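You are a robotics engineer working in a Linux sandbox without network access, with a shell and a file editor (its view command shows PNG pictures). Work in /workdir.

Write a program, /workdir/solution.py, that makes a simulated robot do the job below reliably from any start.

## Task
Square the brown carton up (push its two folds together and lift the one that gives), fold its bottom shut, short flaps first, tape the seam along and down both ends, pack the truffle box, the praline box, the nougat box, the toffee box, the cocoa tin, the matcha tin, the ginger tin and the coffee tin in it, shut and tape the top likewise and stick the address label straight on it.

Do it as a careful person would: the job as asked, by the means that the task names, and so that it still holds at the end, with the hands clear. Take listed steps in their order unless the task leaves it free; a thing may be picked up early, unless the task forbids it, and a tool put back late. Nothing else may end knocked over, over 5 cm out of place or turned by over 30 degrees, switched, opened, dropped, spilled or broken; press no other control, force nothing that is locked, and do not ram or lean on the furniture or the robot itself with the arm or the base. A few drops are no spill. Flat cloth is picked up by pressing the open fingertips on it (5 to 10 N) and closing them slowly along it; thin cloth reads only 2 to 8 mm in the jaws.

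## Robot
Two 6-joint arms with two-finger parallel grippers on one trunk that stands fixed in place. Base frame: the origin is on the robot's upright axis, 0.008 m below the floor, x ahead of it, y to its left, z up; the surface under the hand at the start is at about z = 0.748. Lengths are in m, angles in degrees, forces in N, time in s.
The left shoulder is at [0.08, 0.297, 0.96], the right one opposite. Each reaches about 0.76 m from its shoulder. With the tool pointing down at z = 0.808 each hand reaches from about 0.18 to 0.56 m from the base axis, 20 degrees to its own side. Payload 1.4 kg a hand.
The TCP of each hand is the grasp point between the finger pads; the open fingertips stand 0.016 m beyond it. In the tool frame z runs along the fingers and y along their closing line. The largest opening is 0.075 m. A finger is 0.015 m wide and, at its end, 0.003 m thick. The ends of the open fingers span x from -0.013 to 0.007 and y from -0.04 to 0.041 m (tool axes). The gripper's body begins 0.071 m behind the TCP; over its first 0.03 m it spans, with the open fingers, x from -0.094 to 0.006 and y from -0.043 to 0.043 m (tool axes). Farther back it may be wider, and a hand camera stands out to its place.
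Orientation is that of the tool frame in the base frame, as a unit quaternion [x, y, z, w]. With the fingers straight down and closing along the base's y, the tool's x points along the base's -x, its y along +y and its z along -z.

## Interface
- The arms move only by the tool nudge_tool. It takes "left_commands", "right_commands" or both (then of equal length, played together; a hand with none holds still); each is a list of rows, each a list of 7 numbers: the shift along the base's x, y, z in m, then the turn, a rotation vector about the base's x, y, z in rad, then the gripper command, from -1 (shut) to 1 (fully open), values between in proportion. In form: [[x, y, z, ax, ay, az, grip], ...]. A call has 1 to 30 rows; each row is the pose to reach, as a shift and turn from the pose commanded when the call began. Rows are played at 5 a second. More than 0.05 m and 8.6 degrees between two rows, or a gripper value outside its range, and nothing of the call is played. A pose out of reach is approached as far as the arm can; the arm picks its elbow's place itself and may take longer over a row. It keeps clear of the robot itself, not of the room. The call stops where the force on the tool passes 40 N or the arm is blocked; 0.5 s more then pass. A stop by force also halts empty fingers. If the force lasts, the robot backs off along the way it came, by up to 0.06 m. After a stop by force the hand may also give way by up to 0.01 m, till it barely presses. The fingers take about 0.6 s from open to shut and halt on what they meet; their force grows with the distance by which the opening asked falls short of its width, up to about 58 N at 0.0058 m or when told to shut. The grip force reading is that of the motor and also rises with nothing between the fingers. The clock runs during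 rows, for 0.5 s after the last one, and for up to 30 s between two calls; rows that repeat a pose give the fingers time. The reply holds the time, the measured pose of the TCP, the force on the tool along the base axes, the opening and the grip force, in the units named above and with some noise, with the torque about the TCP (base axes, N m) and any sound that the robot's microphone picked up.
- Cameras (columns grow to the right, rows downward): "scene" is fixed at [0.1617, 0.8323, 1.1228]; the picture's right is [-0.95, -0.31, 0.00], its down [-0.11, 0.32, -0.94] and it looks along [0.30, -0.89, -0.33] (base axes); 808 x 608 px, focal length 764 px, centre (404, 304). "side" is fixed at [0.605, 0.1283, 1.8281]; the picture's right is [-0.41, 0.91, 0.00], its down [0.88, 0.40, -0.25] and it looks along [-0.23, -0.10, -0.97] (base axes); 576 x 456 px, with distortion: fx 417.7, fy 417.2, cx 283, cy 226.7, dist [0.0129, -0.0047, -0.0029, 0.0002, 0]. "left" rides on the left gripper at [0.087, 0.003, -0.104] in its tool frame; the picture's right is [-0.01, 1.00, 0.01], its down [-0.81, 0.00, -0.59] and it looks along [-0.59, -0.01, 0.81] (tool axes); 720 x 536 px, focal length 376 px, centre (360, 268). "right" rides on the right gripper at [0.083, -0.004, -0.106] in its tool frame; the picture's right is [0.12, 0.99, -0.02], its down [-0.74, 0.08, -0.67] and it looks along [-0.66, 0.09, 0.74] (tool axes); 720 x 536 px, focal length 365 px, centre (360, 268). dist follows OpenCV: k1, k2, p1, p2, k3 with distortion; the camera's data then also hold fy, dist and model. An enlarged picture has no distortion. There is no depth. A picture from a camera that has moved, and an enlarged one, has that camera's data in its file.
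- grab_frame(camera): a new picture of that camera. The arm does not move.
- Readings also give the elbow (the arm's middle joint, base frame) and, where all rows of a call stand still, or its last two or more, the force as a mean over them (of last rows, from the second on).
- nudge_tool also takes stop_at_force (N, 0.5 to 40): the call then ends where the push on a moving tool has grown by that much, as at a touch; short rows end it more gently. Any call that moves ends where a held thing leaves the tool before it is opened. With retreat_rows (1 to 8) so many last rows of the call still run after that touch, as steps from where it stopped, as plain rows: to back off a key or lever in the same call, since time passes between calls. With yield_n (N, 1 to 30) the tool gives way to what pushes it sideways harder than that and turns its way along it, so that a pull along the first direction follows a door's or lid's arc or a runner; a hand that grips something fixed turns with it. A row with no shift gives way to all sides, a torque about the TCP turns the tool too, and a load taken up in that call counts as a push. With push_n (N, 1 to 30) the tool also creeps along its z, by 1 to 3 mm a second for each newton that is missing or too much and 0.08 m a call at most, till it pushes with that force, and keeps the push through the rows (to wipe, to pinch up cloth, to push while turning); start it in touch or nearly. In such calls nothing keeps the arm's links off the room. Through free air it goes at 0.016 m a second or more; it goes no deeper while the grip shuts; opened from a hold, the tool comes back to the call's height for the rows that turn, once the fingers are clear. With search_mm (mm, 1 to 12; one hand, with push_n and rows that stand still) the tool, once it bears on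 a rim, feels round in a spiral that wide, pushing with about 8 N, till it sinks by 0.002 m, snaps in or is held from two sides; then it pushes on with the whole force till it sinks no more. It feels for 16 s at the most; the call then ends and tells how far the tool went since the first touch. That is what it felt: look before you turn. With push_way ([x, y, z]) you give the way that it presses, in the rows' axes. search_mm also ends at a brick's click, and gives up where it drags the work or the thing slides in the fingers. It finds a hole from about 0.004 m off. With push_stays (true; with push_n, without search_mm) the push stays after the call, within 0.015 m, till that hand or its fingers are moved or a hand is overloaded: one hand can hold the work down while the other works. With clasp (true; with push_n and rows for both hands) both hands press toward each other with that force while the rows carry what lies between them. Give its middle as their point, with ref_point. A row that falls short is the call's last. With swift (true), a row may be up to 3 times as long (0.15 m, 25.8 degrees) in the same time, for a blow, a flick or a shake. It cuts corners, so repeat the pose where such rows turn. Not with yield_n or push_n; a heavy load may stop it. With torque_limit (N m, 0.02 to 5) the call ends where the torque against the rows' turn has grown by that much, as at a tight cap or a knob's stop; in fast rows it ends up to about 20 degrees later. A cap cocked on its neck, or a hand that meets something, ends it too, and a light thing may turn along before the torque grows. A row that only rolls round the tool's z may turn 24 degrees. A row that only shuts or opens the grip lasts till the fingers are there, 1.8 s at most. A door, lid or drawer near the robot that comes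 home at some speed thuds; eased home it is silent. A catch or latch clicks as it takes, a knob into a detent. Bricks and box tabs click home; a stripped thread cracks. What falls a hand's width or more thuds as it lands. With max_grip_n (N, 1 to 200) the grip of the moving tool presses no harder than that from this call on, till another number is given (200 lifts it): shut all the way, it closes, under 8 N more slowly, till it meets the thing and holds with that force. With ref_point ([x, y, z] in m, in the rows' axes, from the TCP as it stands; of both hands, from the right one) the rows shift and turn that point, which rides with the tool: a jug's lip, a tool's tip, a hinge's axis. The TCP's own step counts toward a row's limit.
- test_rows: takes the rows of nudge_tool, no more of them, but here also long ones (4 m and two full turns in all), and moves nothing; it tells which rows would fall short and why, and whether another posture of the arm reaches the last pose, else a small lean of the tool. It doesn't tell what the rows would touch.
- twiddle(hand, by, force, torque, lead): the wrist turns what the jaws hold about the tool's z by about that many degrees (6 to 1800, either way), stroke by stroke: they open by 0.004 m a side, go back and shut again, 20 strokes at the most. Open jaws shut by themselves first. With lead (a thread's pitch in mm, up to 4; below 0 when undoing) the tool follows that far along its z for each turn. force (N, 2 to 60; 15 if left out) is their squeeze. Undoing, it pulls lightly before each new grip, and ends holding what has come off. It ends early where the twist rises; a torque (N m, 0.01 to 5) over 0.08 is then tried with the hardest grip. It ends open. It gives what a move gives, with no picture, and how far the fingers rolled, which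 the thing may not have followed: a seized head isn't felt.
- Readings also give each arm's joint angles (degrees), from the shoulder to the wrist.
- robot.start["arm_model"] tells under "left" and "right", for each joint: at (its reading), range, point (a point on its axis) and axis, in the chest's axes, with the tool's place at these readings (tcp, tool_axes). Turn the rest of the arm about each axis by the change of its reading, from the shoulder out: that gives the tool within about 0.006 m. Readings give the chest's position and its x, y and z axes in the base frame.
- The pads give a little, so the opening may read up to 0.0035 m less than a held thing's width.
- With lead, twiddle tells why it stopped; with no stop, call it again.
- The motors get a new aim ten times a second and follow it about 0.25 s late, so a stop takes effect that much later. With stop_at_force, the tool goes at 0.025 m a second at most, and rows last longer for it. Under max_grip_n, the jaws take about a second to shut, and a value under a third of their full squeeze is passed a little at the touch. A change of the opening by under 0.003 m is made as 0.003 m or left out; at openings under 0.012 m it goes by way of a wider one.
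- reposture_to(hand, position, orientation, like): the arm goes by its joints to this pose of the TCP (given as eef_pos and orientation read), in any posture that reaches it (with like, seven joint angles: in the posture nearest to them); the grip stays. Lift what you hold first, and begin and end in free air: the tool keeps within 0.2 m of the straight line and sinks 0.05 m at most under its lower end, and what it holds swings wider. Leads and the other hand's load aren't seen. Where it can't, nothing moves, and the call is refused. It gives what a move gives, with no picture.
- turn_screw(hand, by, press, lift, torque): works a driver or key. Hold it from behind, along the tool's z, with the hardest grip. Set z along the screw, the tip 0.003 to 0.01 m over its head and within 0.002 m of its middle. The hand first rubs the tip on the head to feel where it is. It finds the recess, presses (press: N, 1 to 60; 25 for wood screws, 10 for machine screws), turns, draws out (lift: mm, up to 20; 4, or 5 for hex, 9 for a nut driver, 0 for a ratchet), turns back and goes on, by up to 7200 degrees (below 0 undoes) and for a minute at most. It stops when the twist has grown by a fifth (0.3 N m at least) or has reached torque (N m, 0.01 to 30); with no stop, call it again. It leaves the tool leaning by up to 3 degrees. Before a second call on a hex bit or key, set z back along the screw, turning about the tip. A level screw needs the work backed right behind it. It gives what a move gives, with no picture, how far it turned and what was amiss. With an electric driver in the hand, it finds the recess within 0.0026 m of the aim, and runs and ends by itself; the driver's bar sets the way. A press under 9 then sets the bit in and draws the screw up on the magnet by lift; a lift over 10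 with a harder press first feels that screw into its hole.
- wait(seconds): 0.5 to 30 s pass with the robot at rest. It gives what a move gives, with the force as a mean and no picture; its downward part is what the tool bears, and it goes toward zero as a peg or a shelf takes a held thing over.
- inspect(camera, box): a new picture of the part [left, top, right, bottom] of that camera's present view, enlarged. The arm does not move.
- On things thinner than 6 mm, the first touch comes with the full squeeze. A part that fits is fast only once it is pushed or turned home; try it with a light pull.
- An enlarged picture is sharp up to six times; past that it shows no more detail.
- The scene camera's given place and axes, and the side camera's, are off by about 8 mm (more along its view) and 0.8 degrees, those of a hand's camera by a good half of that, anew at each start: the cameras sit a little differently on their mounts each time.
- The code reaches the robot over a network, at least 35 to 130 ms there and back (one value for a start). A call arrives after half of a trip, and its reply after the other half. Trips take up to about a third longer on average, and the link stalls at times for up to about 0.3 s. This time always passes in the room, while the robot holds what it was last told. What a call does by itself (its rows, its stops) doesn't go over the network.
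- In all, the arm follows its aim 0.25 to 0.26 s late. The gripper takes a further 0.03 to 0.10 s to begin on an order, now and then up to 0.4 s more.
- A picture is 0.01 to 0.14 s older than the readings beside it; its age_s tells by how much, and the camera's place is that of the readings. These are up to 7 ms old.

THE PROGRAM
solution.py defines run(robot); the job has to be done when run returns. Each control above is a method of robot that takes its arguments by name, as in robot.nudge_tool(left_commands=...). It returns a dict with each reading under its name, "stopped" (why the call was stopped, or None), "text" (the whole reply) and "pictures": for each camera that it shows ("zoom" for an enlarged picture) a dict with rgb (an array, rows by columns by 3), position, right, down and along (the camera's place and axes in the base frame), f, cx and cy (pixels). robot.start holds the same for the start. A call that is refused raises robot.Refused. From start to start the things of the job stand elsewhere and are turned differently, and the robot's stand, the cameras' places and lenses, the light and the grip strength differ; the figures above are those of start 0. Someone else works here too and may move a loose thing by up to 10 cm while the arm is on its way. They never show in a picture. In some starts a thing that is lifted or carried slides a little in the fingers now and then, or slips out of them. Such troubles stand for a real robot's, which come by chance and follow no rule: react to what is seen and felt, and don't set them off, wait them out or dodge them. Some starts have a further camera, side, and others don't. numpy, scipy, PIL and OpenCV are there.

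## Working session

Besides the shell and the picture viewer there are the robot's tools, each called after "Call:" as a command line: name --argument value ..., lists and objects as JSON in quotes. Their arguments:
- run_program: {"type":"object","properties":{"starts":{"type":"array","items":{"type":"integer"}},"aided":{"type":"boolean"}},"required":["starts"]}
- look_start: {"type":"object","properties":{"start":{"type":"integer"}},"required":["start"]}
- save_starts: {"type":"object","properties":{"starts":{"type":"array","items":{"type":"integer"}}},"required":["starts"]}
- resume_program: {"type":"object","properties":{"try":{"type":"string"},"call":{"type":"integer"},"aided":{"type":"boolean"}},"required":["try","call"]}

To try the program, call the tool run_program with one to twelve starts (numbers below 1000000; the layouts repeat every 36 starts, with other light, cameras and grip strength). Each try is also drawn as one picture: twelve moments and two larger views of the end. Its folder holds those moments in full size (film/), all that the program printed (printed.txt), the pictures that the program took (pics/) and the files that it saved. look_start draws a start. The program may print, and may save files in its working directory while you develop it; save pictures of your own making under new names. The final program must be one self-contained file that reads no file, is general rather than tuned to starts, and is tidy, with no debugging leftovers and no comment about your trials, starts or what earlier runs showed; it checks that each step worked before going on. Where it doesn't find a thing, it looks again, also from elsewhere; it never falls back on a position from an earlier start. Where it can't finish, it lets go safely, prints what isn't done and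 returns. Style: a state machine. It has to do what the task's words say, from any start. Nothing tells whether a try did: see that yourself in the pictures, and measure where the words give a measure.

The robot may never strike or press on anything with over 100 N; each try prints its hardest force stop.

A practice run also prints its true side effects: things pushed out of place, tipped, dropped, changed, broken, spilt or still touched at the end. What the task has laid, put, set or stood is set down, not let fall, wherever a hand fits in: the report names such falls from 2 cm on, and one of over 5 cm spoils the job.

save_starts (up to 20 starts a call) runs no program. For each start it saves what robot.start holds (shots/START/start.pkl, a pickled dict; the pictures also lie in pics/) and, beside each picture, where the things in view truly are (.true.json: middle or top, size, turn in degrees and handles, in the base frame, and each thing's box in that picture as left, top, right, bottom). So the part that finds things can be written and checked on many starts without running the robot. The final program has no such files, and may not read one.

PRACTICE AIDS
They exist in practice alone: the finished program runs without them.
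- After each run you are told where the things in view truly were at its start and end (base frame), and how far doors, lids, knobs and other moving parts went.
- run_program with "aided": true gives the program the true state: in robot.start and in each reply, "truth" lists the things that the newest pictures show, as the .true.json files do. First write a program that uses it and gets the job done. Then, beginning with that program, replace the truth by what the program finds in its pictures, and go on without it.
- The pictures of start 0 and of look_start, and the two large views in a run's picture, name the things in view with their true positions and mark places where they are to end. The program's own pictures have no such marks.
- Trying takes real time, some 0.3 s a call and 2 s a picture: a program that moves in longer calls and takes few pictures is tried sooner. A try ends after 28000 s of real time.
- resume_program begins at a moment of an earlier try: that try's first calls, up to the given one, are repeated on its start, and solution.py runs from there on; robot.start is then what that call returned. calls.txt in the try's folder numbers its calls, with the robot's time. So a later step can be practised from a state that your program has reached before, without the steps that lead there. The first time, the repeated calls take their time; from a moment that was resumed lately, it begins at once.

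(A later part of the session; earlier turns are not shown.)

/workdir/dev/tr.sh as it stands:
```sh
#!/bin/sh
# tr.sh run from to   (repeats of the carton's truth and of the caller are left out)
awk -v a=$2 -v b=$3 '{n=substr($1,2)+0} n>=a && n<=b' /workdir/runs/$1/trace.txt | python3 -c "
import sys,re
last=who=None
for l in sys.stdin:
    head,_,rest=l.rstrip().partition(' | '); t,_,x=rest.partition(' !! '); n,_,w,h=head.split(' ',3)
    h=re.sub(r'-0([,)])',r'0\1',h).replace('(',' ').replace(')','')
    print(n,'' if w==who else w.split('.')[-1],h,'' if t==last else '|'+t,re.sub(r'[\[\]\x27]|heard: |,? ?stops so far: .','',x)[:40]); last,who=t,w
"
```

```bash
cd /workdir && sed -n 1,330p src/90_work.py
```

```text
# ---------------------------------------------------------------- working on the carton

FLOOR = BOARD - WALL
COLUMNS = (-.03, .027)
PLACES = [(Box, x, y, FLOOR) for x in COLUMNS for y in (.02, -.02)] + [(Tin, x, 0, FLOOR) for x in COLUMNS] + [
    (Tin, 0, y, FLOOR + Good.HEIGHT) for y in (.039, -.039)]
PROUD = .023
PACKING_RANGE, SHUTTING_RANGE = ((.42, .05), -120), (((.43, -.125), -46), ((.47, -.125), -44))


def tilts(place):
    """The tilts of the hand at which it fits between the short flaps, with a good at this place."""
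    return (9, 11) if place[1] < 0 else (5, 7) if place[1] else (-8, -4)


class Worker(Mover):
    """Squares, folds, tapes, tips, packs and labels."""

    # where the work is done

    def either(self, plan, carton, least=0.):
        return finest(plan.best(arm, carton.pose, self.surroundings(), None, least) for arm in self.arms)

    def holding(self, carton, grip=gun_grip(True)):
        """The left hand's steps while the gun goes along: it holds the flaps shut, then the carton steady."""
        steps = []
        for plan, part, wider in ((shutting_plan(), TAPING[:4], 0), (dab_plan(*STEADY), TAPING[3:], .028)):
            hand = np.vstack([hand_balls(Arm.FULL) + (0, 0, 0, wider), self.gun.balls(grip.inv())])
            gun = Step(1, self.right, [rolling(grip, *k).within(carton.pose) for k in part], hand)
            steps.append(plan.best(self.left, carton.pose, self.fixed(), gun.swept))
        return steps

    def fit_for_taping(self, carton, least=0.):
        merit = self.room_for(carton)
        if merit > least:
            merit = min(merit, taping_plan().best(self.right, carton.pose, self.fixed(), None, least).merit)
        return min(merit, *(step.merit for step in self.holding(carton))) if merit > least else merit

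    def fit_for_shutting(self, carton, least=0.):
        """How well the hands can fold what is left to fold of a carton that stands like this, and tape it."""
        merit, folds = self.fit_for_taping(carton, least), carton.folds
        for plan in [edge_plan(side) for side in folds if folds[side] < 36] + [squeeze_plan(side) for side in ENDS if folds[side] < 80]:
            if merit > least:
                merit = min(merit, self.either(plan, carton, least).merit)
        return merit

    def packing(self, carton, place, tilt, least=0.):
        return packing_plan(tilt, *place[1:], place[0] is Box).best(self.left, carton.pose, self.surroundings(), None, least)

    def fit_for_packing(self, carton, least=0.):
        merit = self.room_for(carton)
        for place in PLACES:
            if merit > least:
                merit = min(merit, finest(self.packing(carton, place, tilt, least / 2.5) for tilt in tilts(place)).merit * 2.5)
        return merit

    def work_place(self, carton, packing):
        """The best place for the carton to be shut in, or packed in. It is best amid the range that the arms allow."""
        fitness, (middle, usual), (far, turn) = (self.fit_for_packing, PACKING_RANGE, (2, 600)) if packing else (
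            self.fit_for_shutting, SHUTTING_RANGE[carton.closed], (.25, 40))
        others, choices = np.vstack([self.gun.balls(self.gun.pose)[::4, :3]] + [good.pose.p for good in self.goods if not good.packed]), []
        for foot, change in product(self.grid((.28, .58), (-.22, .3), .015), np.linspace(-1, 1, 9) * (40 if packing else 12)):
            crowd = (Block(flat(foot, usual + change), (LONG / 2, SHORT / 2, 1)).distance(others) < .05).sum()
            choices.append((1 - .05 * crowd - norm(foot[:2] - middle) / far - abs(change) / turn, (foot, usual + change)))
        place = pick_best(choices, lambda place, least: fitness(carton.placed(*place), least), .6)
        check(place, 'there is no place to work on the carton')
        return carton.placed(*place)

    # squaring

    def squaring(self, blocks):
        """Both hands' steps, and the carton as it will lie after them."""
        carton = self.carton
        fold = carton.pose @ (vec(-LONG / 2, 0, -WALL / 2) - heading(carton.corner) * SHORT / 2)
        base, start = flat((*fold[:2], self.table.z), carton.pose.yaw), round(carton.corner) if carton.corner > 6 else 2
        options = [[squaring_plan(arm.side, off, start).best(arm, base, self.table.blocks(.011) + blocks[1:]) for arm in self.arms]
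                   for off in (0, -.02, .02, -.035, .035)]
        return (max(options, key=lambda steps: round(min(step.merit for step in steps) * 4 + .4)),
                carton.changed(None, 75).placed(base @ (X * .18), base.yaw, True))

    def course(self):
        """The room that it takes to square the flat carton, stand it up and work on it."""
        steps, carton = self.squaring(self.fixed())
        check(min(step.merit for step in steps) > 0, 'the hands do not reach the folds')
        parts = [*steps, carton]
        while carton.lying:
            carton, steps, stages = self.next_rest(carton, self.places[0])
            parts += steps + stages
            check(len(parts) < 25, 'there is no way to stand the carton up')
        for a, b in zip([carton] + self.places, self.places):
            parts += [between(a.facing(b.pose.yaw), b, share) for share in (.25, .5, .75, 1)]
        return np.vstack([zone_of(*parts, wider=.012), [(*self.feeder.pose @ (-X * far), .03) for far in (.05, .09, .13)]])

    def open_up(self, harder):
        """Push the two folds together, lift the right one, and bend the walls over so that they stay up."""
        carton, (left, right) = self.carton, self.arms
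        steps, opened = self.squaring(self.fixed())
        check(min(step.merit for step in steps) > 0, 'the hands do not reach the folds')
        self.make_room(zone_of(*steps))
        self.approach(*steps, opening=0)
        self.confirm_carton()
        ways = {step.arm: step.aims for step in steps}
        if carton.corner < 6:
            self.go({arm: (way[1] + Z * (self.table.z - (way[1].pose @ way[1].at)[2] - .004)).exerting(-Z * 4)
                     for arm, way in ways.items()}, speed=.03, hold=2)
            ways = {arm: [aim + Z * ((arm.pose @ arm.aim.at)[2] - self.table.z) for aim in way] for arm, way in ways.items()}
        self.go({arm: way[1] for arm, way in ways.items()}, speed=.03, hold=1)
        self.settle(left, right, tolerance=.001)
        along = carton.pose.R[:, 0]
        self.go({arm: way[2].exerting() + along * arm.side * .006 for arm, way in ways.items()}, speed=.03, hold=1)
        for first, last, share in ((2, 3, .35), (2, 4, harder), (4, 7, 1)):
            self.go({arm: [aim.exerting(aim.force * share) for aim in way[first:last]] for arm, way in ways.items()}, speed=.035, hold=1)
            if abs((left.lag() - right.lag()) @ along) > .025:
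                self.go({arm: [aim.exerting() for aim in way[last - 1::-1]] for arm, way in ways.items()}, speed=.05)
                raise Trouble('the folds did not give')
        self.go({arm: way[7:] for arm, way in ways.items()}, speed=.045, hold=15)
        self.go({right: ways[right][:-len(BENDING) - 1:-1]}, speed=.04)
        self.back_off({right: along * .1}, .04)
        self.carton, self.likely = opened, [carton, opened.changed(None, 35).placed(opened.foot, carton.pose.yaw, True)]
        self.back_off({left: -left.aim.pose.R[:, 2] * .03, right: Z * .05})

    def shearing(self, target, sides, shift, turn, least=0.):
        """Both hands' steps that shear the tube past square by two flaps and bring it back to a target, and its stages."""
        carton, steps = self.carton, []
        over, last = (139, 94) if carton.corner < 90 else (75, 87)
        start, end = (np.r_[k.foot, k.pose.yaw, corner] for k, corner in ((carton, carton.corner), (target, last)))
        middle = np.r_[end[:3] + shift, end[3] + turn, over]
        stages = [carton.changed(None, k[4]).placed(k[:3], k[3]) for k in (start, *np.linspace(start, middle, 5), *np.linspace(middle, end, 4)[1:])]
        merit, model = min(map(self.room_for, stages[3:])) * 2, Carton(corner=round(carton.corner))
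        for arm, side in zip(self.arms, sides):
            if merit <= least:
                return [Step()], stages
            frames = [stage.hinge(side)[0] @ model.hinge(side)[0].inv() for stage in stages]
            other = Step(1, self.left, steps[0].aims[:2], steps[0].hand).swept if steps else None
            steps.append(pinch_plan(side, model.corner, (0,) * 8).best(arm, frames, self.surroundings(), other, least))
            merit = min(merit, steps[-1].merit)
        steps[0].merit = min(merit, ease(gap_between(*(step.balls for step in steps)).min())) if merit > 0 else merit
        return steps, stages

    def true_up(self, target):
        """Bend the standing tube's creases till it stays square, and set it at a target. Tells whether the hands could."""
        choices = [(1 - math.hypot(x, y) * 2 - abs(turn + 30) / 300, (sides, vec(x, y, 0), turn)) for sides, x, y, turn in product(
            (('back', 'right'), ('back', 'front'), ('left', 'right'), ('left', 'front')), (-.04, 0, .04), (-.04, 0, .04), (0, -15, -30, -45))]
        choice = pick_best(choices, lambda choice, least: self.shearing(target, *choice, least)[0][0].merit, .7)
        if not choice:
            return False
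        steps, stages = self.shearing(target, *choice)
        self.make_room(zone_of(*steps, *stages))
        self.pinch(*steps)
        self.carton, self.likely = stages[-1], [self.carton]
        self.go({step.arm: step.aims[2:6] for step in steps}, speed=.07, spin=25, hold=5)
        self.go({step.arm: step.aims[6:] for step in steps}, speed=.06, spin=20, hold=2)
        self.unpinch(*self.arms)
        return True

    # folding

    def keep_down(self, end, side):
        """One hand keeps a short flap down. Returns the other hand's step that bends a long flap over it."""
        carton, arm, blocks = self.carton, getattr(self, end), self.surroundings()
        plans = {arm: keeping_plan(end, side), self.other(arm): edge_plan(side, round(carton.folds[side]))}

        def beginning_with(first):
            step, second = plans[first].best(first, carton.pose, blocks), self.other(first)
            swept = Step(1, first, step.aims[:7], hand_balls(Arm.FULL)).swept if step.aims else None
            return {first: step, second: plans[second].best(second, carton.pose, blocks, swept)}

        steps = max(map(beginning_with, self.arms), key=lambda steps: min(step.merit for step in steps.values()))
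        check(min(step.merit for step in steps.values()) > 0, f'the hands cannot keep the {end} flap down')
        self.approach(steps[arm], opening=0)
        self.go({arm: steps[arm].aims[1]}, speed=.04, hold=1)
        check(norm(arm.lag()) < .018, f'the hand does not get down to the {end} flap')
        self.settle(arm, tolerance=.003, tries=2)
        arm.busy = True
        return steps[self.other(arm)]

    def bend(self, side, proud=None):
        """Press a flap down by its free edge, over a short one that may stand proud."""
        carton = self.carton
        step = self.keep_down(proud, side) if proud else self.either(edge_plan(side, round(carton.folds[side])), carton)
        check(step.merit > 0, f'the hands cannot get at the {side} flap')
        arm, other, outward = step.arm, self.other(step.arm), carton.hinge(side)[0].R[:, 0]
        self.approach(step, opening=0)
        thought, seen = (state.flap(side, state.folds[side]) @ (Z * FLAP) for state in (carton, self.confirm_carton(arm)))
        above, first, *way = (aim + outward * np.clip((seen - thought) @ outward, -.008, .008) for aim in step.aims)
        self.go({arm: [above, first.exerting(-Z * 2)]}, speed=.03, hold=1)
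        check(arm.lag()[2] < .012, f'the fingertips miss the {side} flap')
        self.carton, self.likely = carton.changed(**{side: 65 if side in ENDS else 45}), [carton]
        for i, aim in enumerate(way):
            lag = arm.lag()
            if not (-.018 if i < len(way) - 3 else -.03) < lag[2] < .026:
                self.carton, self.likely = carton.changed(**{side: 33}), [carton, self.carton]
                break
            if other.busy and i == len(way) - 4:
                self.stand_back(other)
            lag[2] *= i > 2
            arm.urge(.8 * lag)
            self.go({arm: aim}, speed=.05, hold=1)
        arm.relax()
        other.busy = False
        self.go({arm: [arm.aim.exerting(), arm.aim.exerting() + Z * (above.pose.p[2] - arm.aim.pose.p[2])]}, speed=.045)

    def stand_back(self, arm):
        """Take one hand away while the other stays at its work."""
        other = self.other(arm)
        self.back_off({arm: Z * .025})
        arm.busy, other.busy = False, True
        self.move(arm, raised(arm, arm.side * 35))
        other.busy = False

    def crease(self, side, opening):
        """Squeeze a short flap against its wall, so that it stays down. Returns how far the jaws closed."""
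        step = self.either(squeeze_plan(side), self.carton)
        check(step.merit > 0, f'the hands cannot get at the {side} flap')
        arm, aims = step.arm, step.aims
        self.approach(step, opening=Arm.FULL)
        self.confirm_carton()
        self.go({arm: aims[1:3]}, speed=.05, hold=1)
        check(norm(arm.lag()) < .02, f'the jaws do not get over the {side} wall')
        for width in (.05, .03, opening, opening):
            self.go({arm: aims[3].exerting(opening=width)}, hold=3, max_grip_n=200)
        reached = arm.width
        self.go({arm: [aim.exerting(opening=Arm.FULL) for aim in aims[2::-1]]}, speed=.035)
        self.carton = self.carton.changed(**{side: 93 if reached < PROUD else 78})
        return reached

    # taping

    def press_roller(self, x, z, pitch, force):
        """Roll the gun to a point of the seam, pressing. The left hand pushes back against it."""
        left, right = self.arms
        aim = rolling(right.grip, x, z, pitch, force).within(self.carton.pose)
        backing, inward = left.aim.exerting(Z * left.aim.force[2] - aim.force * (.5, .5, 0)), unit(aim.force)
        right.urge(inward * (right.shift @ inward) * -.6)
        for _ in range(3):
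            stopped, lag = self.go({right: aim, left: backing}, speed=.04, hold=1), right.lag()
            astray = lag - inward * (lag @ inward)
            check(not stopped and abs(lag @ inward) < .025 and norm(astray) < .035, 'the roller left its course')
            right.urge(astray * .5)
            if norm(astray) < .012:
                return
        raise Trouble('the roller is stuck')

    def float_roller(self, pitch, *points):
        """Lead the roller through points close to the carton."""
        arm = self.right
        aims = [rolling(arm.grip, x, z, pitch).within(self.carton.pose) for x, z in points]
        stopped = self.go({arm: aims, self.left: self.left.aim.exerting(Z * self.left.aim.force[2])}, speed=.04, hold=1)
        check(not stopped, f'the gun was stopped: {stopped}')
        for _ in range(4):
            if norm(arm.lag()) < .003:
                return
            arm.urge(arm.lag())
            self.play({arm: [arm.aim] * 2})
        check(norm(arm.lag()) < .008, 'the roller does not get round the edge')

    def shut_flaps(self, step):
        """The left hand comes down astride the gap between the long flaps and holds them shut."""
        carton, arm = self.carton, self.left
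        gap = carton.pose.R[:, 1] * FLAP / 2 * (sin(carton.folds['front']) - sin(carton.folds['back']))
        aims = [aim + gap * share for aim, share in zip(step.aims, (1, 1, .5, 0, 0, 0))]
        self.approach(Step(1, arm, aims, step.hand), opening=Arm.FULL)
        self.confirm_carton()
        self.go({arm: aims[1:]}, speed=.04, hold=2)
        check(arm.lag()[2] > -.012, 'the long flaps do not shut')
        self.carton, self.likely = carton.changed(**SHUT), [carton]
        shut = self.confirm_carton(within=.02)
        check(min(shut.folds[side] for side in SIDES) > 75, 'a long flap is not held down')
        self.carton = shut.changed(**SHUT)

    def check_gun(self, within):
        """See that the gun lies in the jaws as it did before it was lifted. A nose that has sagged a little is allowed for."""
        arm = self.right
        check(arm.width > Gun.WIDTHS[0], 'the tape gun slipped from the jaws')
        slip = arm.grip.R @ (self.see_roller() - self.roller)
        if -.016 < slip[2] < -.005:
            arm.grip = Pose(arm.grip.p, rot(Y, math.degrees(slip[2] / (Gun.ROLLER - arm.grip.p)[0])) @ arm.grip.R)
            slip[2] = 0
        reach = min(arm.reach(rolling(arm.grip, *point).within(self.carton.pose).pose) for point in TAPING)
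        check(norm(slip) < within and reach > 0, 'the tape gun slid in the jaws')

    def roll_tape(self, within):
        """With the gun in the right hand: hold the long flaps shut and tape up one end, along the seam and down the other."""
        carton, (left, right), wide, high = self.carton, self.arms, AT_WALL + .005, ON_TOP + .004
        hold, steady = self.holding(carton, right.grip)
        check(min(hold.merit, steady.merit) > 0, 'the left hand cannot hold the flaps down')
        self.move(right, rolling(right.grip, *TAPING[0]).within(carton.pose).pose)
        self.check_gun(within)
        right.busy, self.heard = True, []
        self.shut_flaps(hold)
        self.float_roller(10, (wide, -TAB))
        for z in (-TAB, -.042, -.025, -.008):
            self.press_roller(AT_WALL, z, 10, -X * 5.5)
        check('rip' in self.heard, 'the tape does not run')
        self.float_roller(6, (wide, -.008), (wide, .01), (.122, high), (.104, high))
        for point in ((.104, ON_TOP, 6), TAPING[3]):
            self.press_roller(*point, -Z * 6)
        self.back_off({left: Z * .03})
        self.dab(steady.aims[0].within(self.carton.pose @ carton.pose.inv()), 18)
        for point in (*TAPING[4:6], (-.08, ON_TOP, -42), TAPING[6]):
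            self.press_roller(*point, -Z * 6)
        self.go({left: left.aim.exerting(-Z * 9)})
        self.float_roller(-55, (-.1, high), (-.122, high), (-wide, .012))
        self.float_roller(-55, (-wide, -.01))
        self.go({left: left.aim.exerting(-Z * 18)})
        for z in (-.01, -.026, -.042, -TAB):
            self.press_roller(-AT_WALL, z, -55, X * 6)
        self.cut_tape()
        self.back_off({left: Z * .03})
        self.move(left, raised(left, 45))
        self.back_off({right: Z * .08})
        right.busy = False

    def cut_tape(self):
        """Tip the gun onto its blade till the tape has parted, and draw it away."""
        (left, right), self.heard = self.arms, []
        for pitch, force in ((-47, 5), (-41, 6), (-40, 8), (-39, 10), (-38, 11)):
            if 'snap' not in self.heard:
                self.press_roller(-AT_WALL, -TAB, pitch, X * force)
        right.relax()
        self.go({right: rolling(right.grip, -AT_WALL - .03, -TAB, -40).within(self.carton.pose),
                 left: left.aim.exerting(Z * left.aim.force[2])}, speed=.04, hold=1)

    def bare_spots(self):
        """At how many places of its course the tape is seen to be missing. The right hand looks round the far end for that."""
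        carton, arm, end = self.carton, self.right, self.carton.hinge('right')[0]
        self.aim_camera(arm, end.p, lambda q: .06 * norm(q - arm.q) - unit(end.inv() @ arm.chain.pose(q) @ self.mounts[arm].p)[0])
        views, bare = [view for view in self.views if view.arm] + [self.look(arm)], 0
```

```bash
cd /workdir && dev/tr.sh 102_start40 368 392 | cut -c1-200; dev/tr.sh 102_start37 378 400 | cut -c1-200 | tail -22
```

```text
#368 press_roller r 366,-52,173 e 0,-5,2 F -4,6,-2 w22 l 470,-64,178 e -2,2,-7 F 5,-3,17 w0 |T(459,-137,132) y-43 t90 c88 f91/92/90/90?  rip
#369  r 369,-50,159 e 3,-2,4 F -4,4,-3 w22 l 470,-64,177 e -2,2,-7 F 2,-2,17 w0   rip
#370  r 368,-50,140 e 2,-2,1 F -4,4,-2 w22 l 470,-64,177 e -2,2,-7 F 3,-2,18 w0   rip
#371  r 368,-49,123 e 2,-2,0 F -5,4,-3 w22 l 470,-64,177 e -2,2,-7 F 2,-2,18 w0  
#372 press_roller r 368,-49,120 e 2,-1,-3 F -2,3,-6 w22 l 470,-64,178 e -2,2,-7 F 1,-2,18 w0  
#373  r 369,-49,121 e 4,-2,-2 F -2,5,-8 w22 l 470,-65,177 e -2,2,-7 F 1,-2,16 w0   snap
#374 cut_tape r 345,-23,124 e 1,4,1 F 0,-1,-5 w22 l 471,-65,178 e -2,1,-6 F 1,0,19 w0  
#375 back_off l 470,-65,203 e -2,1,-12 F -4,2,-3 w0 |T(459,-134,141) y-43 t94 c88 f91/92/90/90? 
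#376 travel l 256,494,237 e 2,2,0 F 2,2,0 w0 |T(534,72,132) y-22 t90 c88 f90/92/90/92? 
#377 back_off r 346,-23,201 e 1,4,-2 F 0,-1,-7 w22  
#379 travel r 205,-639,59 e 1,-4,4 F 1,0,-4 w22  
#380 settle r 204,-635,55 e -1,0,0 F 0,0,-3 w22  
#381 lower r 204,-634,17 e -1,1,0 F 1,0,-3 w22  
#382  r 204,-631,10 e -1,4,-1 F 0,0,3 w22  
#383 release r 204,-631,10 e 0,4,-1 F 0,1,0 w45  
#384 back_off r 204,-630,74 e 0,5,-6 F -1,1,-2 w45  
#386 travel l 386,59,273 e -1,3,1 F -1,0,-1 w75 r 365,-232,259 e 1,0,-2 F -3,-2,-4 w75 |T(534,72,132) y-22 t90 c88 f90/92/90/90? 
#390 travel r 623,-27,235 e 0,-3,1 F -4,-3,-1 w75 |T(534,72,132) y-22 t90 c88 f91/92/90/90 
#392 travel l 579,225,78 e -2,2,5 F -8,1,-1 w64  
#378 settle l 357,264,26 e 1,-1,0 F 0,1,0 w46 |T(457,-142,132) y-47 t90 c88 f94/92/90/90? 
#379 lower l 354,263,17 e -2,-1,-1 F 0,0,0 w46  
#380 release l 354,264,17 e -1,-1,-1 F -1,1,1 w64  
#381 back_off l 354,263,85 e -1,-2,-4 F 3,0,-2 w64  
#382 travel l 431,17,233 e 3,4,-1 F 1,0,0 w75 r 361,-224,277 e 1,0,0 F 2,0,2 w75 |T(457,-142,132) y-47 t90 c88 f94/92/90/90 
#387 travel l 368,-28,170 e 6,5,1 F 1,-3,-1 w0 r 570,-247,175 e 1,1,2 F 0,0,0 w0  
#388 settle l 360,-33,166 e -2,0,-3 F 0,1,1 w0 r 568,-248,171 e -1,0,-2 F -2,2,0 w0  
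#389  l 361,-33,168 e 0,0,-1 F -1,1,0 w0 |T(457,-142,132) y-47 t90 c88 f94/92/90/90? 
#393 slide l 376,-61,156 e 0,-4,3 F -3,4,-1 w0 r 538,-227,154 e -4,1,1 F 0,-2,0 w0 |T(458,-142,132) y-47 t90 c88 f94/92/90/90? 
#394  l 433,-19,155 e 2,-4,2 F -3,7,0 w0 r 487,-243,149 e -2,2,-4 F 2,-4,0 w0 |T(454,-117,132) y-75 t90 c88 f94/92/90/90? 
#395 back_off l 428,6,161 e 3,-3,-2 F 2,-1,-2 w0 r 493,-269,157 e -2,0,-6 F -1,2,-2 w0  
#396 travel l 400,62,274 e 3,4,-6 F 2,-1,-1 w74 r 363,-211,276 e 1,0,-2 F 0,0,-1 w75  
#400 travel l 387,-3,148 e 3,2,-3 F 0,0,2 w0 r 452,-282,150 e 0,2,0 F -1,0,1 w0  
```

```bash
cd /workdir && sed -n 330,490p src/90_work.py
```

```text
        views, bare = [view for view in self.views if view.arm] + [self.look(arm)], 0
        for point, normal, least in [(vec(x, 0, BOARD), Z, .17) for x in np.linspace(-.09, .09, 5)] + [
                (vec(side * (LONG / 2 + BOARD), 0, z), X * side, least) for side, least in ((1, .09), (-1, .2)) for z in (-.018, -.036)]:
            points, contrasts = carton.pose @ (point + np.outer((-.048, -.043, -.038, -.01, 0, .01, .038, .043, .048), Y)), []
            for view in views:
                pixels = view.project(points)
                if unit(view.pose.p - points[4]) @ carton.pose.R @ normal > .35 and view.shows(points, pixels).all():
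                    before, middle, behind = np.log(view.colours(pixels).reshape(3, 3, 3).mean(1) + .035)
                    contrasts.append(min(norm(middle - card) for card in (before, behind, (before + behind) / 2)))
            bare += max(contrasts, default=1) < least
        return bare

    def dab(self, aim, force):
        """The left fingertips come down on a point and press."""
        self.travel({self.left: aim.pose + Z * .015}, self.blocks(), 0, .012)
        self.settle(self.left)
        self.go({self.left: [aim.exerting(-Z * 2), aim.exerting(-Z * force)]}, speed=.04, hold=2)

    # turning the carton over

    def tipping(self, start, goal, least=0.):
        """Both hands' steps to lift the carton by two points off its middle and lay it on its side."""
        first, last = start.pose @ PIVOT, goal.pose @ vec(0, -PIVOT[1], -WALL - PIVOT[2])
        tall, ahead = math.hypot(SHORT / 2 + BOARD - PIVOT[1], WALL + FLAP + PIVOT[2]), -goal.pose.R[:, 2]
        foot = vec(*last[:2], self.table.z) - ahead * tall * .45
        points = [first, vec(*first[:2], self.table.z + tall + .004), foot + Z * (tall + .01)]
        points += [foot + tall * (Z * cos(a) + ahead * sin(a)) - Z * .004 for a in (5, 15, 27)] + [last - Z * .003]
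        frames = [flat(point, (goal if i > 1 else start).pose.yaw) for i, point in enumerate(points)]
        return [pivot_plan(arm.side).best(arm, frames, self.surroundings(), None, least) for arm in self.arms]

    def tip_over(self, target):
        """Lay the carton, which stands on its open flaps, on its side with those toward the robot, or first slide it round for that."""
        start, model = self.carton, Carton(closed=True)

        def merit(choice, least):
            goal = model.placed(*choice, True)
            value = self.room_for(goal)
            if value > least:
                value = min(value, *(step.merit for step in self.tipping(start, goal, least)))
            if value > least:
                value = min(value, self.fit_for_standing(goal, target, least))
            return value

        choices = [(1 - norm(foot - start.foot) * 2 - abs(turn) / 250, (foot + heading(start.pose.yaw + turn + 90) * .04, start.pose.yaw + turn))
                   for foot in self.grid((.3, .6), (-.2, .2), .03) for turn in range(-75, 16, 15)]
        choice = pick_best(choices, merit, .65)
        if start.pose.yaw > -60 and (not choice or merit(choice, 0) < .4):
            return self.slide(self.sliding_goal(start, lambda goal, _: (start.pose.yaw - goal.pose.yaw) / 50))
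        check(choice, 'there is no room to turn the carton over')
        goal = model.placed(*choice, True)
        steps = self.tipping(start, goal)
        self.make_room(zone_of(goal, start.placed((start.foot + goal.foot) / 2, (start.pose.yaw + choice[1]) / 2)))
        inward = {step.arm: [step.arm.side * (goal if i > 1 else start).pose.R[:, 0] for i in range(7)] for step in steps}
        self.approach(*(Step(1, step.arm, [step.aims[0] + inward[step.arm][0] * -.02]) for step in steps), opening=0)
        self.confirm_carton()
        self.go({step.arm: [step.aims[0], step.aims[0].exerting(inward[step.arm][0] * 8)] for step in steps}, speed=.04, hold=2)
        self.carton, self.likely = goal, [start]
        self.go({step.arm: [aim.exerting(way * 8 + Z * .45) for aim, way in zip(step.aims, inward[step.arm])] for step in steps},
                speed=.05, spin=15, hold=2)
        self.go({step.arm: [step.aims[-1], step.aims[-1] + inward[step.arm][-1] * -.025] for step in steps}, speed=.04)

    # packing

    def enter(self, place, tilt, opening=None):
        """Bring the left hand over a place in the carton. Returns its aims, for the long walls as they are seen from there."""
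        step = self.packing(self.carton, place, tilt)
        check(step.merit > 0, 'the hand does not get into the carton')
        self.approach(step, opening=opening)
        across, shift = self.carton.pose.R[:, 1], self.confirm_carton(self.left).pose.p - self.carton.pose.p
        return [aim + across * (shift @ across) for aim in step.aims]

    def thread(self, aims):
        """Lead the left hand through aims one by one, making up for what it strays sideways."""
        for aim in aims:
            self.go({self.left: aim}, speed=.07, hold=1)
            self.left.urge(self.left.lag() * (.6, .6, 0))

    def stow(self, good, place, tilt):
        """Put a good in its place in the carton."""
        arm = self.left
        self.take_good(good, self.picking(good, tilt, OFF_MIDDLE))
        self.lift(arm)
        aims = self.enter(place, tilt)
        check(arm.width > good.WIDTHS[0], f'the {good.name} slipped from the jaws')
        self.thread(aims[:5])
        if arm.lag()[2] < -.01:
            self.blocked[place] += 1
            if self.blocked[place] < 3:
                self.thread(aims[3::-1])
                raise Trouble(f'something lies where the {good.name} is to go')
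        else:
            self.go({arm: aims[5] + Z * (.004 + arm.lag()[2])}, speed=.04, hold=2)
        self.release(arm, arm.width + .009)
        good.packed = True
        self.thread(aims[6:7])
        self.shove(aims)

    def shove(self, aims):
        """Push a box that the hand is over against the long wall, and leave the carton."""
        if aims[7:]:
            above, beside, pushed = aims[7:]
            self.jaws(self.left, 0)
            self.thread([above, beside])
            self.go({self.left: pushed}, speed=.04, hold=1)
            self.left.relax()
            self.go({self.left: pushed.toward(beside, .5)}, speed=.06)
        self.thread(aims[3::-1])

    # labelling

    def labelling(self, carton, least=0.):
        """A merit; the steps that take the label, lay it on a long flap and hold it there; its place on the carton and in the jaws."""
        blocks, best, (left, right) = self.surroundings(), (least,), self.arms
        for skew, turn in product(range(-60, 31, 10), (1, -1)):
            grip = label_grip(skew * turn, turn)
            if right.held and angle(grip.R, right.grip.R) > 1:
                continue
            take = label_plan(skew * turn, turn, False).best(right, self.feeder.pose + Z * Feeder.HEIGHT, blocks + carton.blocks())
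            worth = min(take.merit * 1.4, 1) * (1.6 - abs(skew) / 200)
            for place in (flat((0, y, BOARD), yaw) for y, yaw in product((-.04, .04), (180, 0)) if worth > 0):
                lay = label_plan(skew * turn, turn, True).best(right, carton.pose @ place, blocks + carton.blocks(SIDES), None, best[0] / worth)
                if lay.merit > 0:
                    hold = dab_plan(tuple((place @ (X * .035))[:2].round(3))).best(left, carton.pose, blocks, lay.swept)
                    if worth * min(lay.merit, hold.merit) > best[0]:
                        best = worth * min(lay.merit, hold.merit), take, lay, hold, place, grip
        return best

    def take_label(self, step):
        arm = self.right
        self.aim_camera(arm, self.feeder.pose.p + Z * Feeder.HEIGHT, lambda q: norm(q - arm.solve(step.aims[0].pose)[0]))
        slip = self.confirm(self.feeder, arm)
        near, there, bent, *off = (aim.within(slip) for aim in step.aims)
        self.approach(Step(1, arm, [near, there], step.hand), opening=.036)
        self.go({arm: there}, speed=.04, hold=1)
        check(norm(arm.lag()) < .008, 'the jaws do not get onto the label')
        self.settle(arm, tries=2)
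        self.play({arm: [there.toward(bent, share).exerting(opening=opening) for share, opening in (
            (0, .028), (0, .02), (0, .016), (.2, .016), (.4, .012), (.6, .012), (.75, .008), (.9, .004), *[(1, 0)] * 4)]}, max_grip_n=200)
        self.go({arm: off}, speed=.04, hold=1)

    def stick_label(self, take, lay, hold, place, grip):
        """Take the label from its feeder, lay it on the carton and press it down."""
        left, right = self.arms
        if not right.held:
            self.take_label(take)
            right.held, right.grip = Label('label'), grip
        self.move(right, lay.aims[0].pose + Z * .02)
        self.go({right: lay.aims[0]}, speed=.04, hold=1)
        self.settle(right)
        self.go({right: lay.aims[1:-3]}, speed=.03, hold=1)
        right.held, right.busy = None, True
        self.dab(hold.aims[0], 6)
        self.jaws(right, .012, hold=3)
        self.go({right: lay.aims[-3:]}, speed=.03)
        self.stand_back(right)
        for along in (.018, 0, -.018, -.038):
            self.back_off({left: Z * .025})
            press = dab_plan(tuple((place @ (X * along))[:2].round(3))).best(left, self.carton.pose, self.surroundings())
            check(press.merit > 0, 'the hand cannot press the label down')
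            self.dab(press.aims[0], 6)
        self.back_off({left: Z * .025})
```

```bash
cd /workdir && dev/tr.sh 102_start40 345 368 | cut -c1-200; grep -n "STEADY" src/*.py; ls runs/102_start40/film runs/102_start40/v | head -120 | tr '\n' ' '
```

```text
#345 float_roller r 559,-231,122 e 1,-1,-1 F 3,-1,-3 w22 l 398,-88,181 e -5,-5,-3 F -1,0,13 w50 |T(459,-137,132) y-43 t90 c88 f91/92/90/90? 
#346 press_roller r 551,-225,123 e -3,2,0 F 9,-5,-3 w22 l 399,-89,182 e -3,-7,-2 F -4,1,14 w50  
#347  r 550,-225,135 e -4,2,-4 F 2,-3,-6 w22 l 399,-89,182 e -3,-7,-2 F -3,1,14 w50   rip
#348  r 550,-225,158 e -4,2,2 F -5,-1,-9 w22 l 399,-89,182 e -3,-7,-2 F -2,1,15 w50   rip
#349  r 551,-224,175 e -4,2,2 F -1,-3,-6 w22 l 399,-89,182 e -3,-7,-2 F -2,1,16 w50   rip
#350 float_roller r 538,-208,199 e 2,1,-1 F 4,0,-2 w22 l 398,-88,181 e -5,-5,-3 F 0,0,13 w50  
#351 press_roller r 538,-209,194 e 2,-1,-2 F -5,0,-2 w22 l 398,-88,181 e -4,-5,-3 F -1,0,13 w50   rip
#352  r 512,-185,194 e 8,-6,-2 F 2,0,3 w22 l 398,-88,181 e -4,-5,-3 F 0,1,13 w50   rip
#353 back_off l 400,-86,206 e -3,-3,-8 F -1,0,-2 w50  
#354 travel l 479,-69,207 e -1,1,2 F -8,3,-1 w0  
#355 settle l 480,-69,205 e 0,0,0 F -2,1,0 w0  
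#356 dab l 471,-65,179 e -2,1,-6 F -1,0,18 w0  
#357 press_roller r 459,-138,194 e -1,0,-2 F 2,0,2 w22 l 471,-64,178 e -1,2,-6 F 0,1,16 w0   rip, rip
#358  r 421,-102,194 e -2,1,-2 F 1,0,0 w22 l 471,-64,178 e -1,2,-6 F -1,-1,17 w0   rip
#359  r 398,-81,193 e -4,1,-3 F 1,0,-1 w22 l 471,-64,178 e -1,2,-6 F 0,0,18 w0   rip
#360  r 386,-67,193 e -1,1,-3 F 2,0,0 w22 l 471,-64,178 e -1,2,-6 F -1,0,17 w0   rip
#361 roll_tape l 471,-66,180 e -2,0,-4 F -6,1,7 w0  
#362 float_roller r 364,-41,193 e 2,3,0 F 0,-1,-4 w22 l 471,-66,181 e -1,0,-4 F -3,0,8 w0  
#363  r 363,-41,193 e 1,3,0 F 2,1,-4 w22  
#364  r 362,-43,195 e 0,2,2 F 0,1,-4 w22  
#365  r 362,-44,175 e -1,0,4 F 0,0,-2 w22 l 471,-66,181 e -1,0,-4 F -2,1,8 w0  
#366  r 362,-44,171 e -1,0,0 F -1,0,-3 w22  
#367 roll_tape l 471,-64,178 e -1,2,-6 F 0,0,18 w0  
#368 press_roller r 366,-52,173 e 0,-5,2 F -4,6,-2 w22 l 470,-64,178 e -2,2,-7 F 5,-3,17 w0   rip
src/6_plans.py:228:STEADY = ((-.04, .06), (0, .06), (.04, .06))
src/90_work.py:29:        for plan, part, wider in ((shutting_plan(), TAPING[:4], 0), (dab_plan(*STEADY), TAPING[3:], .028)):
runs/102_start40/film: 00_0s.png 01_86s.png 02_138s.png 03_246s.png 04_371s.png 05_455s.png 06_507s.png 07_632s.png 08_735s.png 09_768s.png 10_784s.png 11_841s.png  runs/102_start40/v: 103l.pkl 104r.pkl 105s.pkl 108l.pkl 109r.pkl 110s.pkl 11l.pkl 124l.pkl 125r.pkl 126s.pkl 128l.pkl 129r.pkl 12r.pkl 130s.pkl 132l.pkl 133r.pkl 134s.pkl 148l.pkl 149r.pkl 14l.pkl 150s.pkl 153l.pkl 154r.pkl 155s.pkl 15r.pkl 160l.pkl 161r.pkl 162s.pkl 166l.pkl 167r.pkl 168s.pkl 178l.pkl 179r.pkl 17l.pkl 180s.pkl 183l.pkl 184r.pkl 185s.pkl 18r.pkl 195l.pkl 196r.pkl 197s.pkl 19s.pkl 200l.pkl 201r.pkl 202s.pkl 213l.pkl 214r.pkl 215s.pkl 218l.pkl 219r.pkl 21l.pkl 220s.pkl 22r.pkl 231l.pkl 232r.pkl 233s.pkl 236l.pkl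 237r.pkl 238s.pkl 24l.pkl 252l.pkl 253r.pkl 254s.pkl 256l.pkl 257r.pkl 258s.pkl 25r.pkl 268l.pkl 269r.pkl 270s.pkl 273l.pkl 274r.pkl 275s.pkl 27l.pkl 285l.pkl 286r.pkl 287s.pkl 28r.pkl 290l.pkl 291r.pkl 292s.pkl 2l.pkl 305l.pkl 306r.pkl 307s.pkl 30l.pkl 310l.pkl 311r.pkl 312s.pkl 31r.pkl 325l.pkl 326r.pkl 327s.pkl 330r.pkl 333r.pkl 337r.pkl 340l.pkl 341s.pkl 343l.pkl 344s.pkl 34l.pkl 35r.pkl 37l.pkl 387l.pkl 
```

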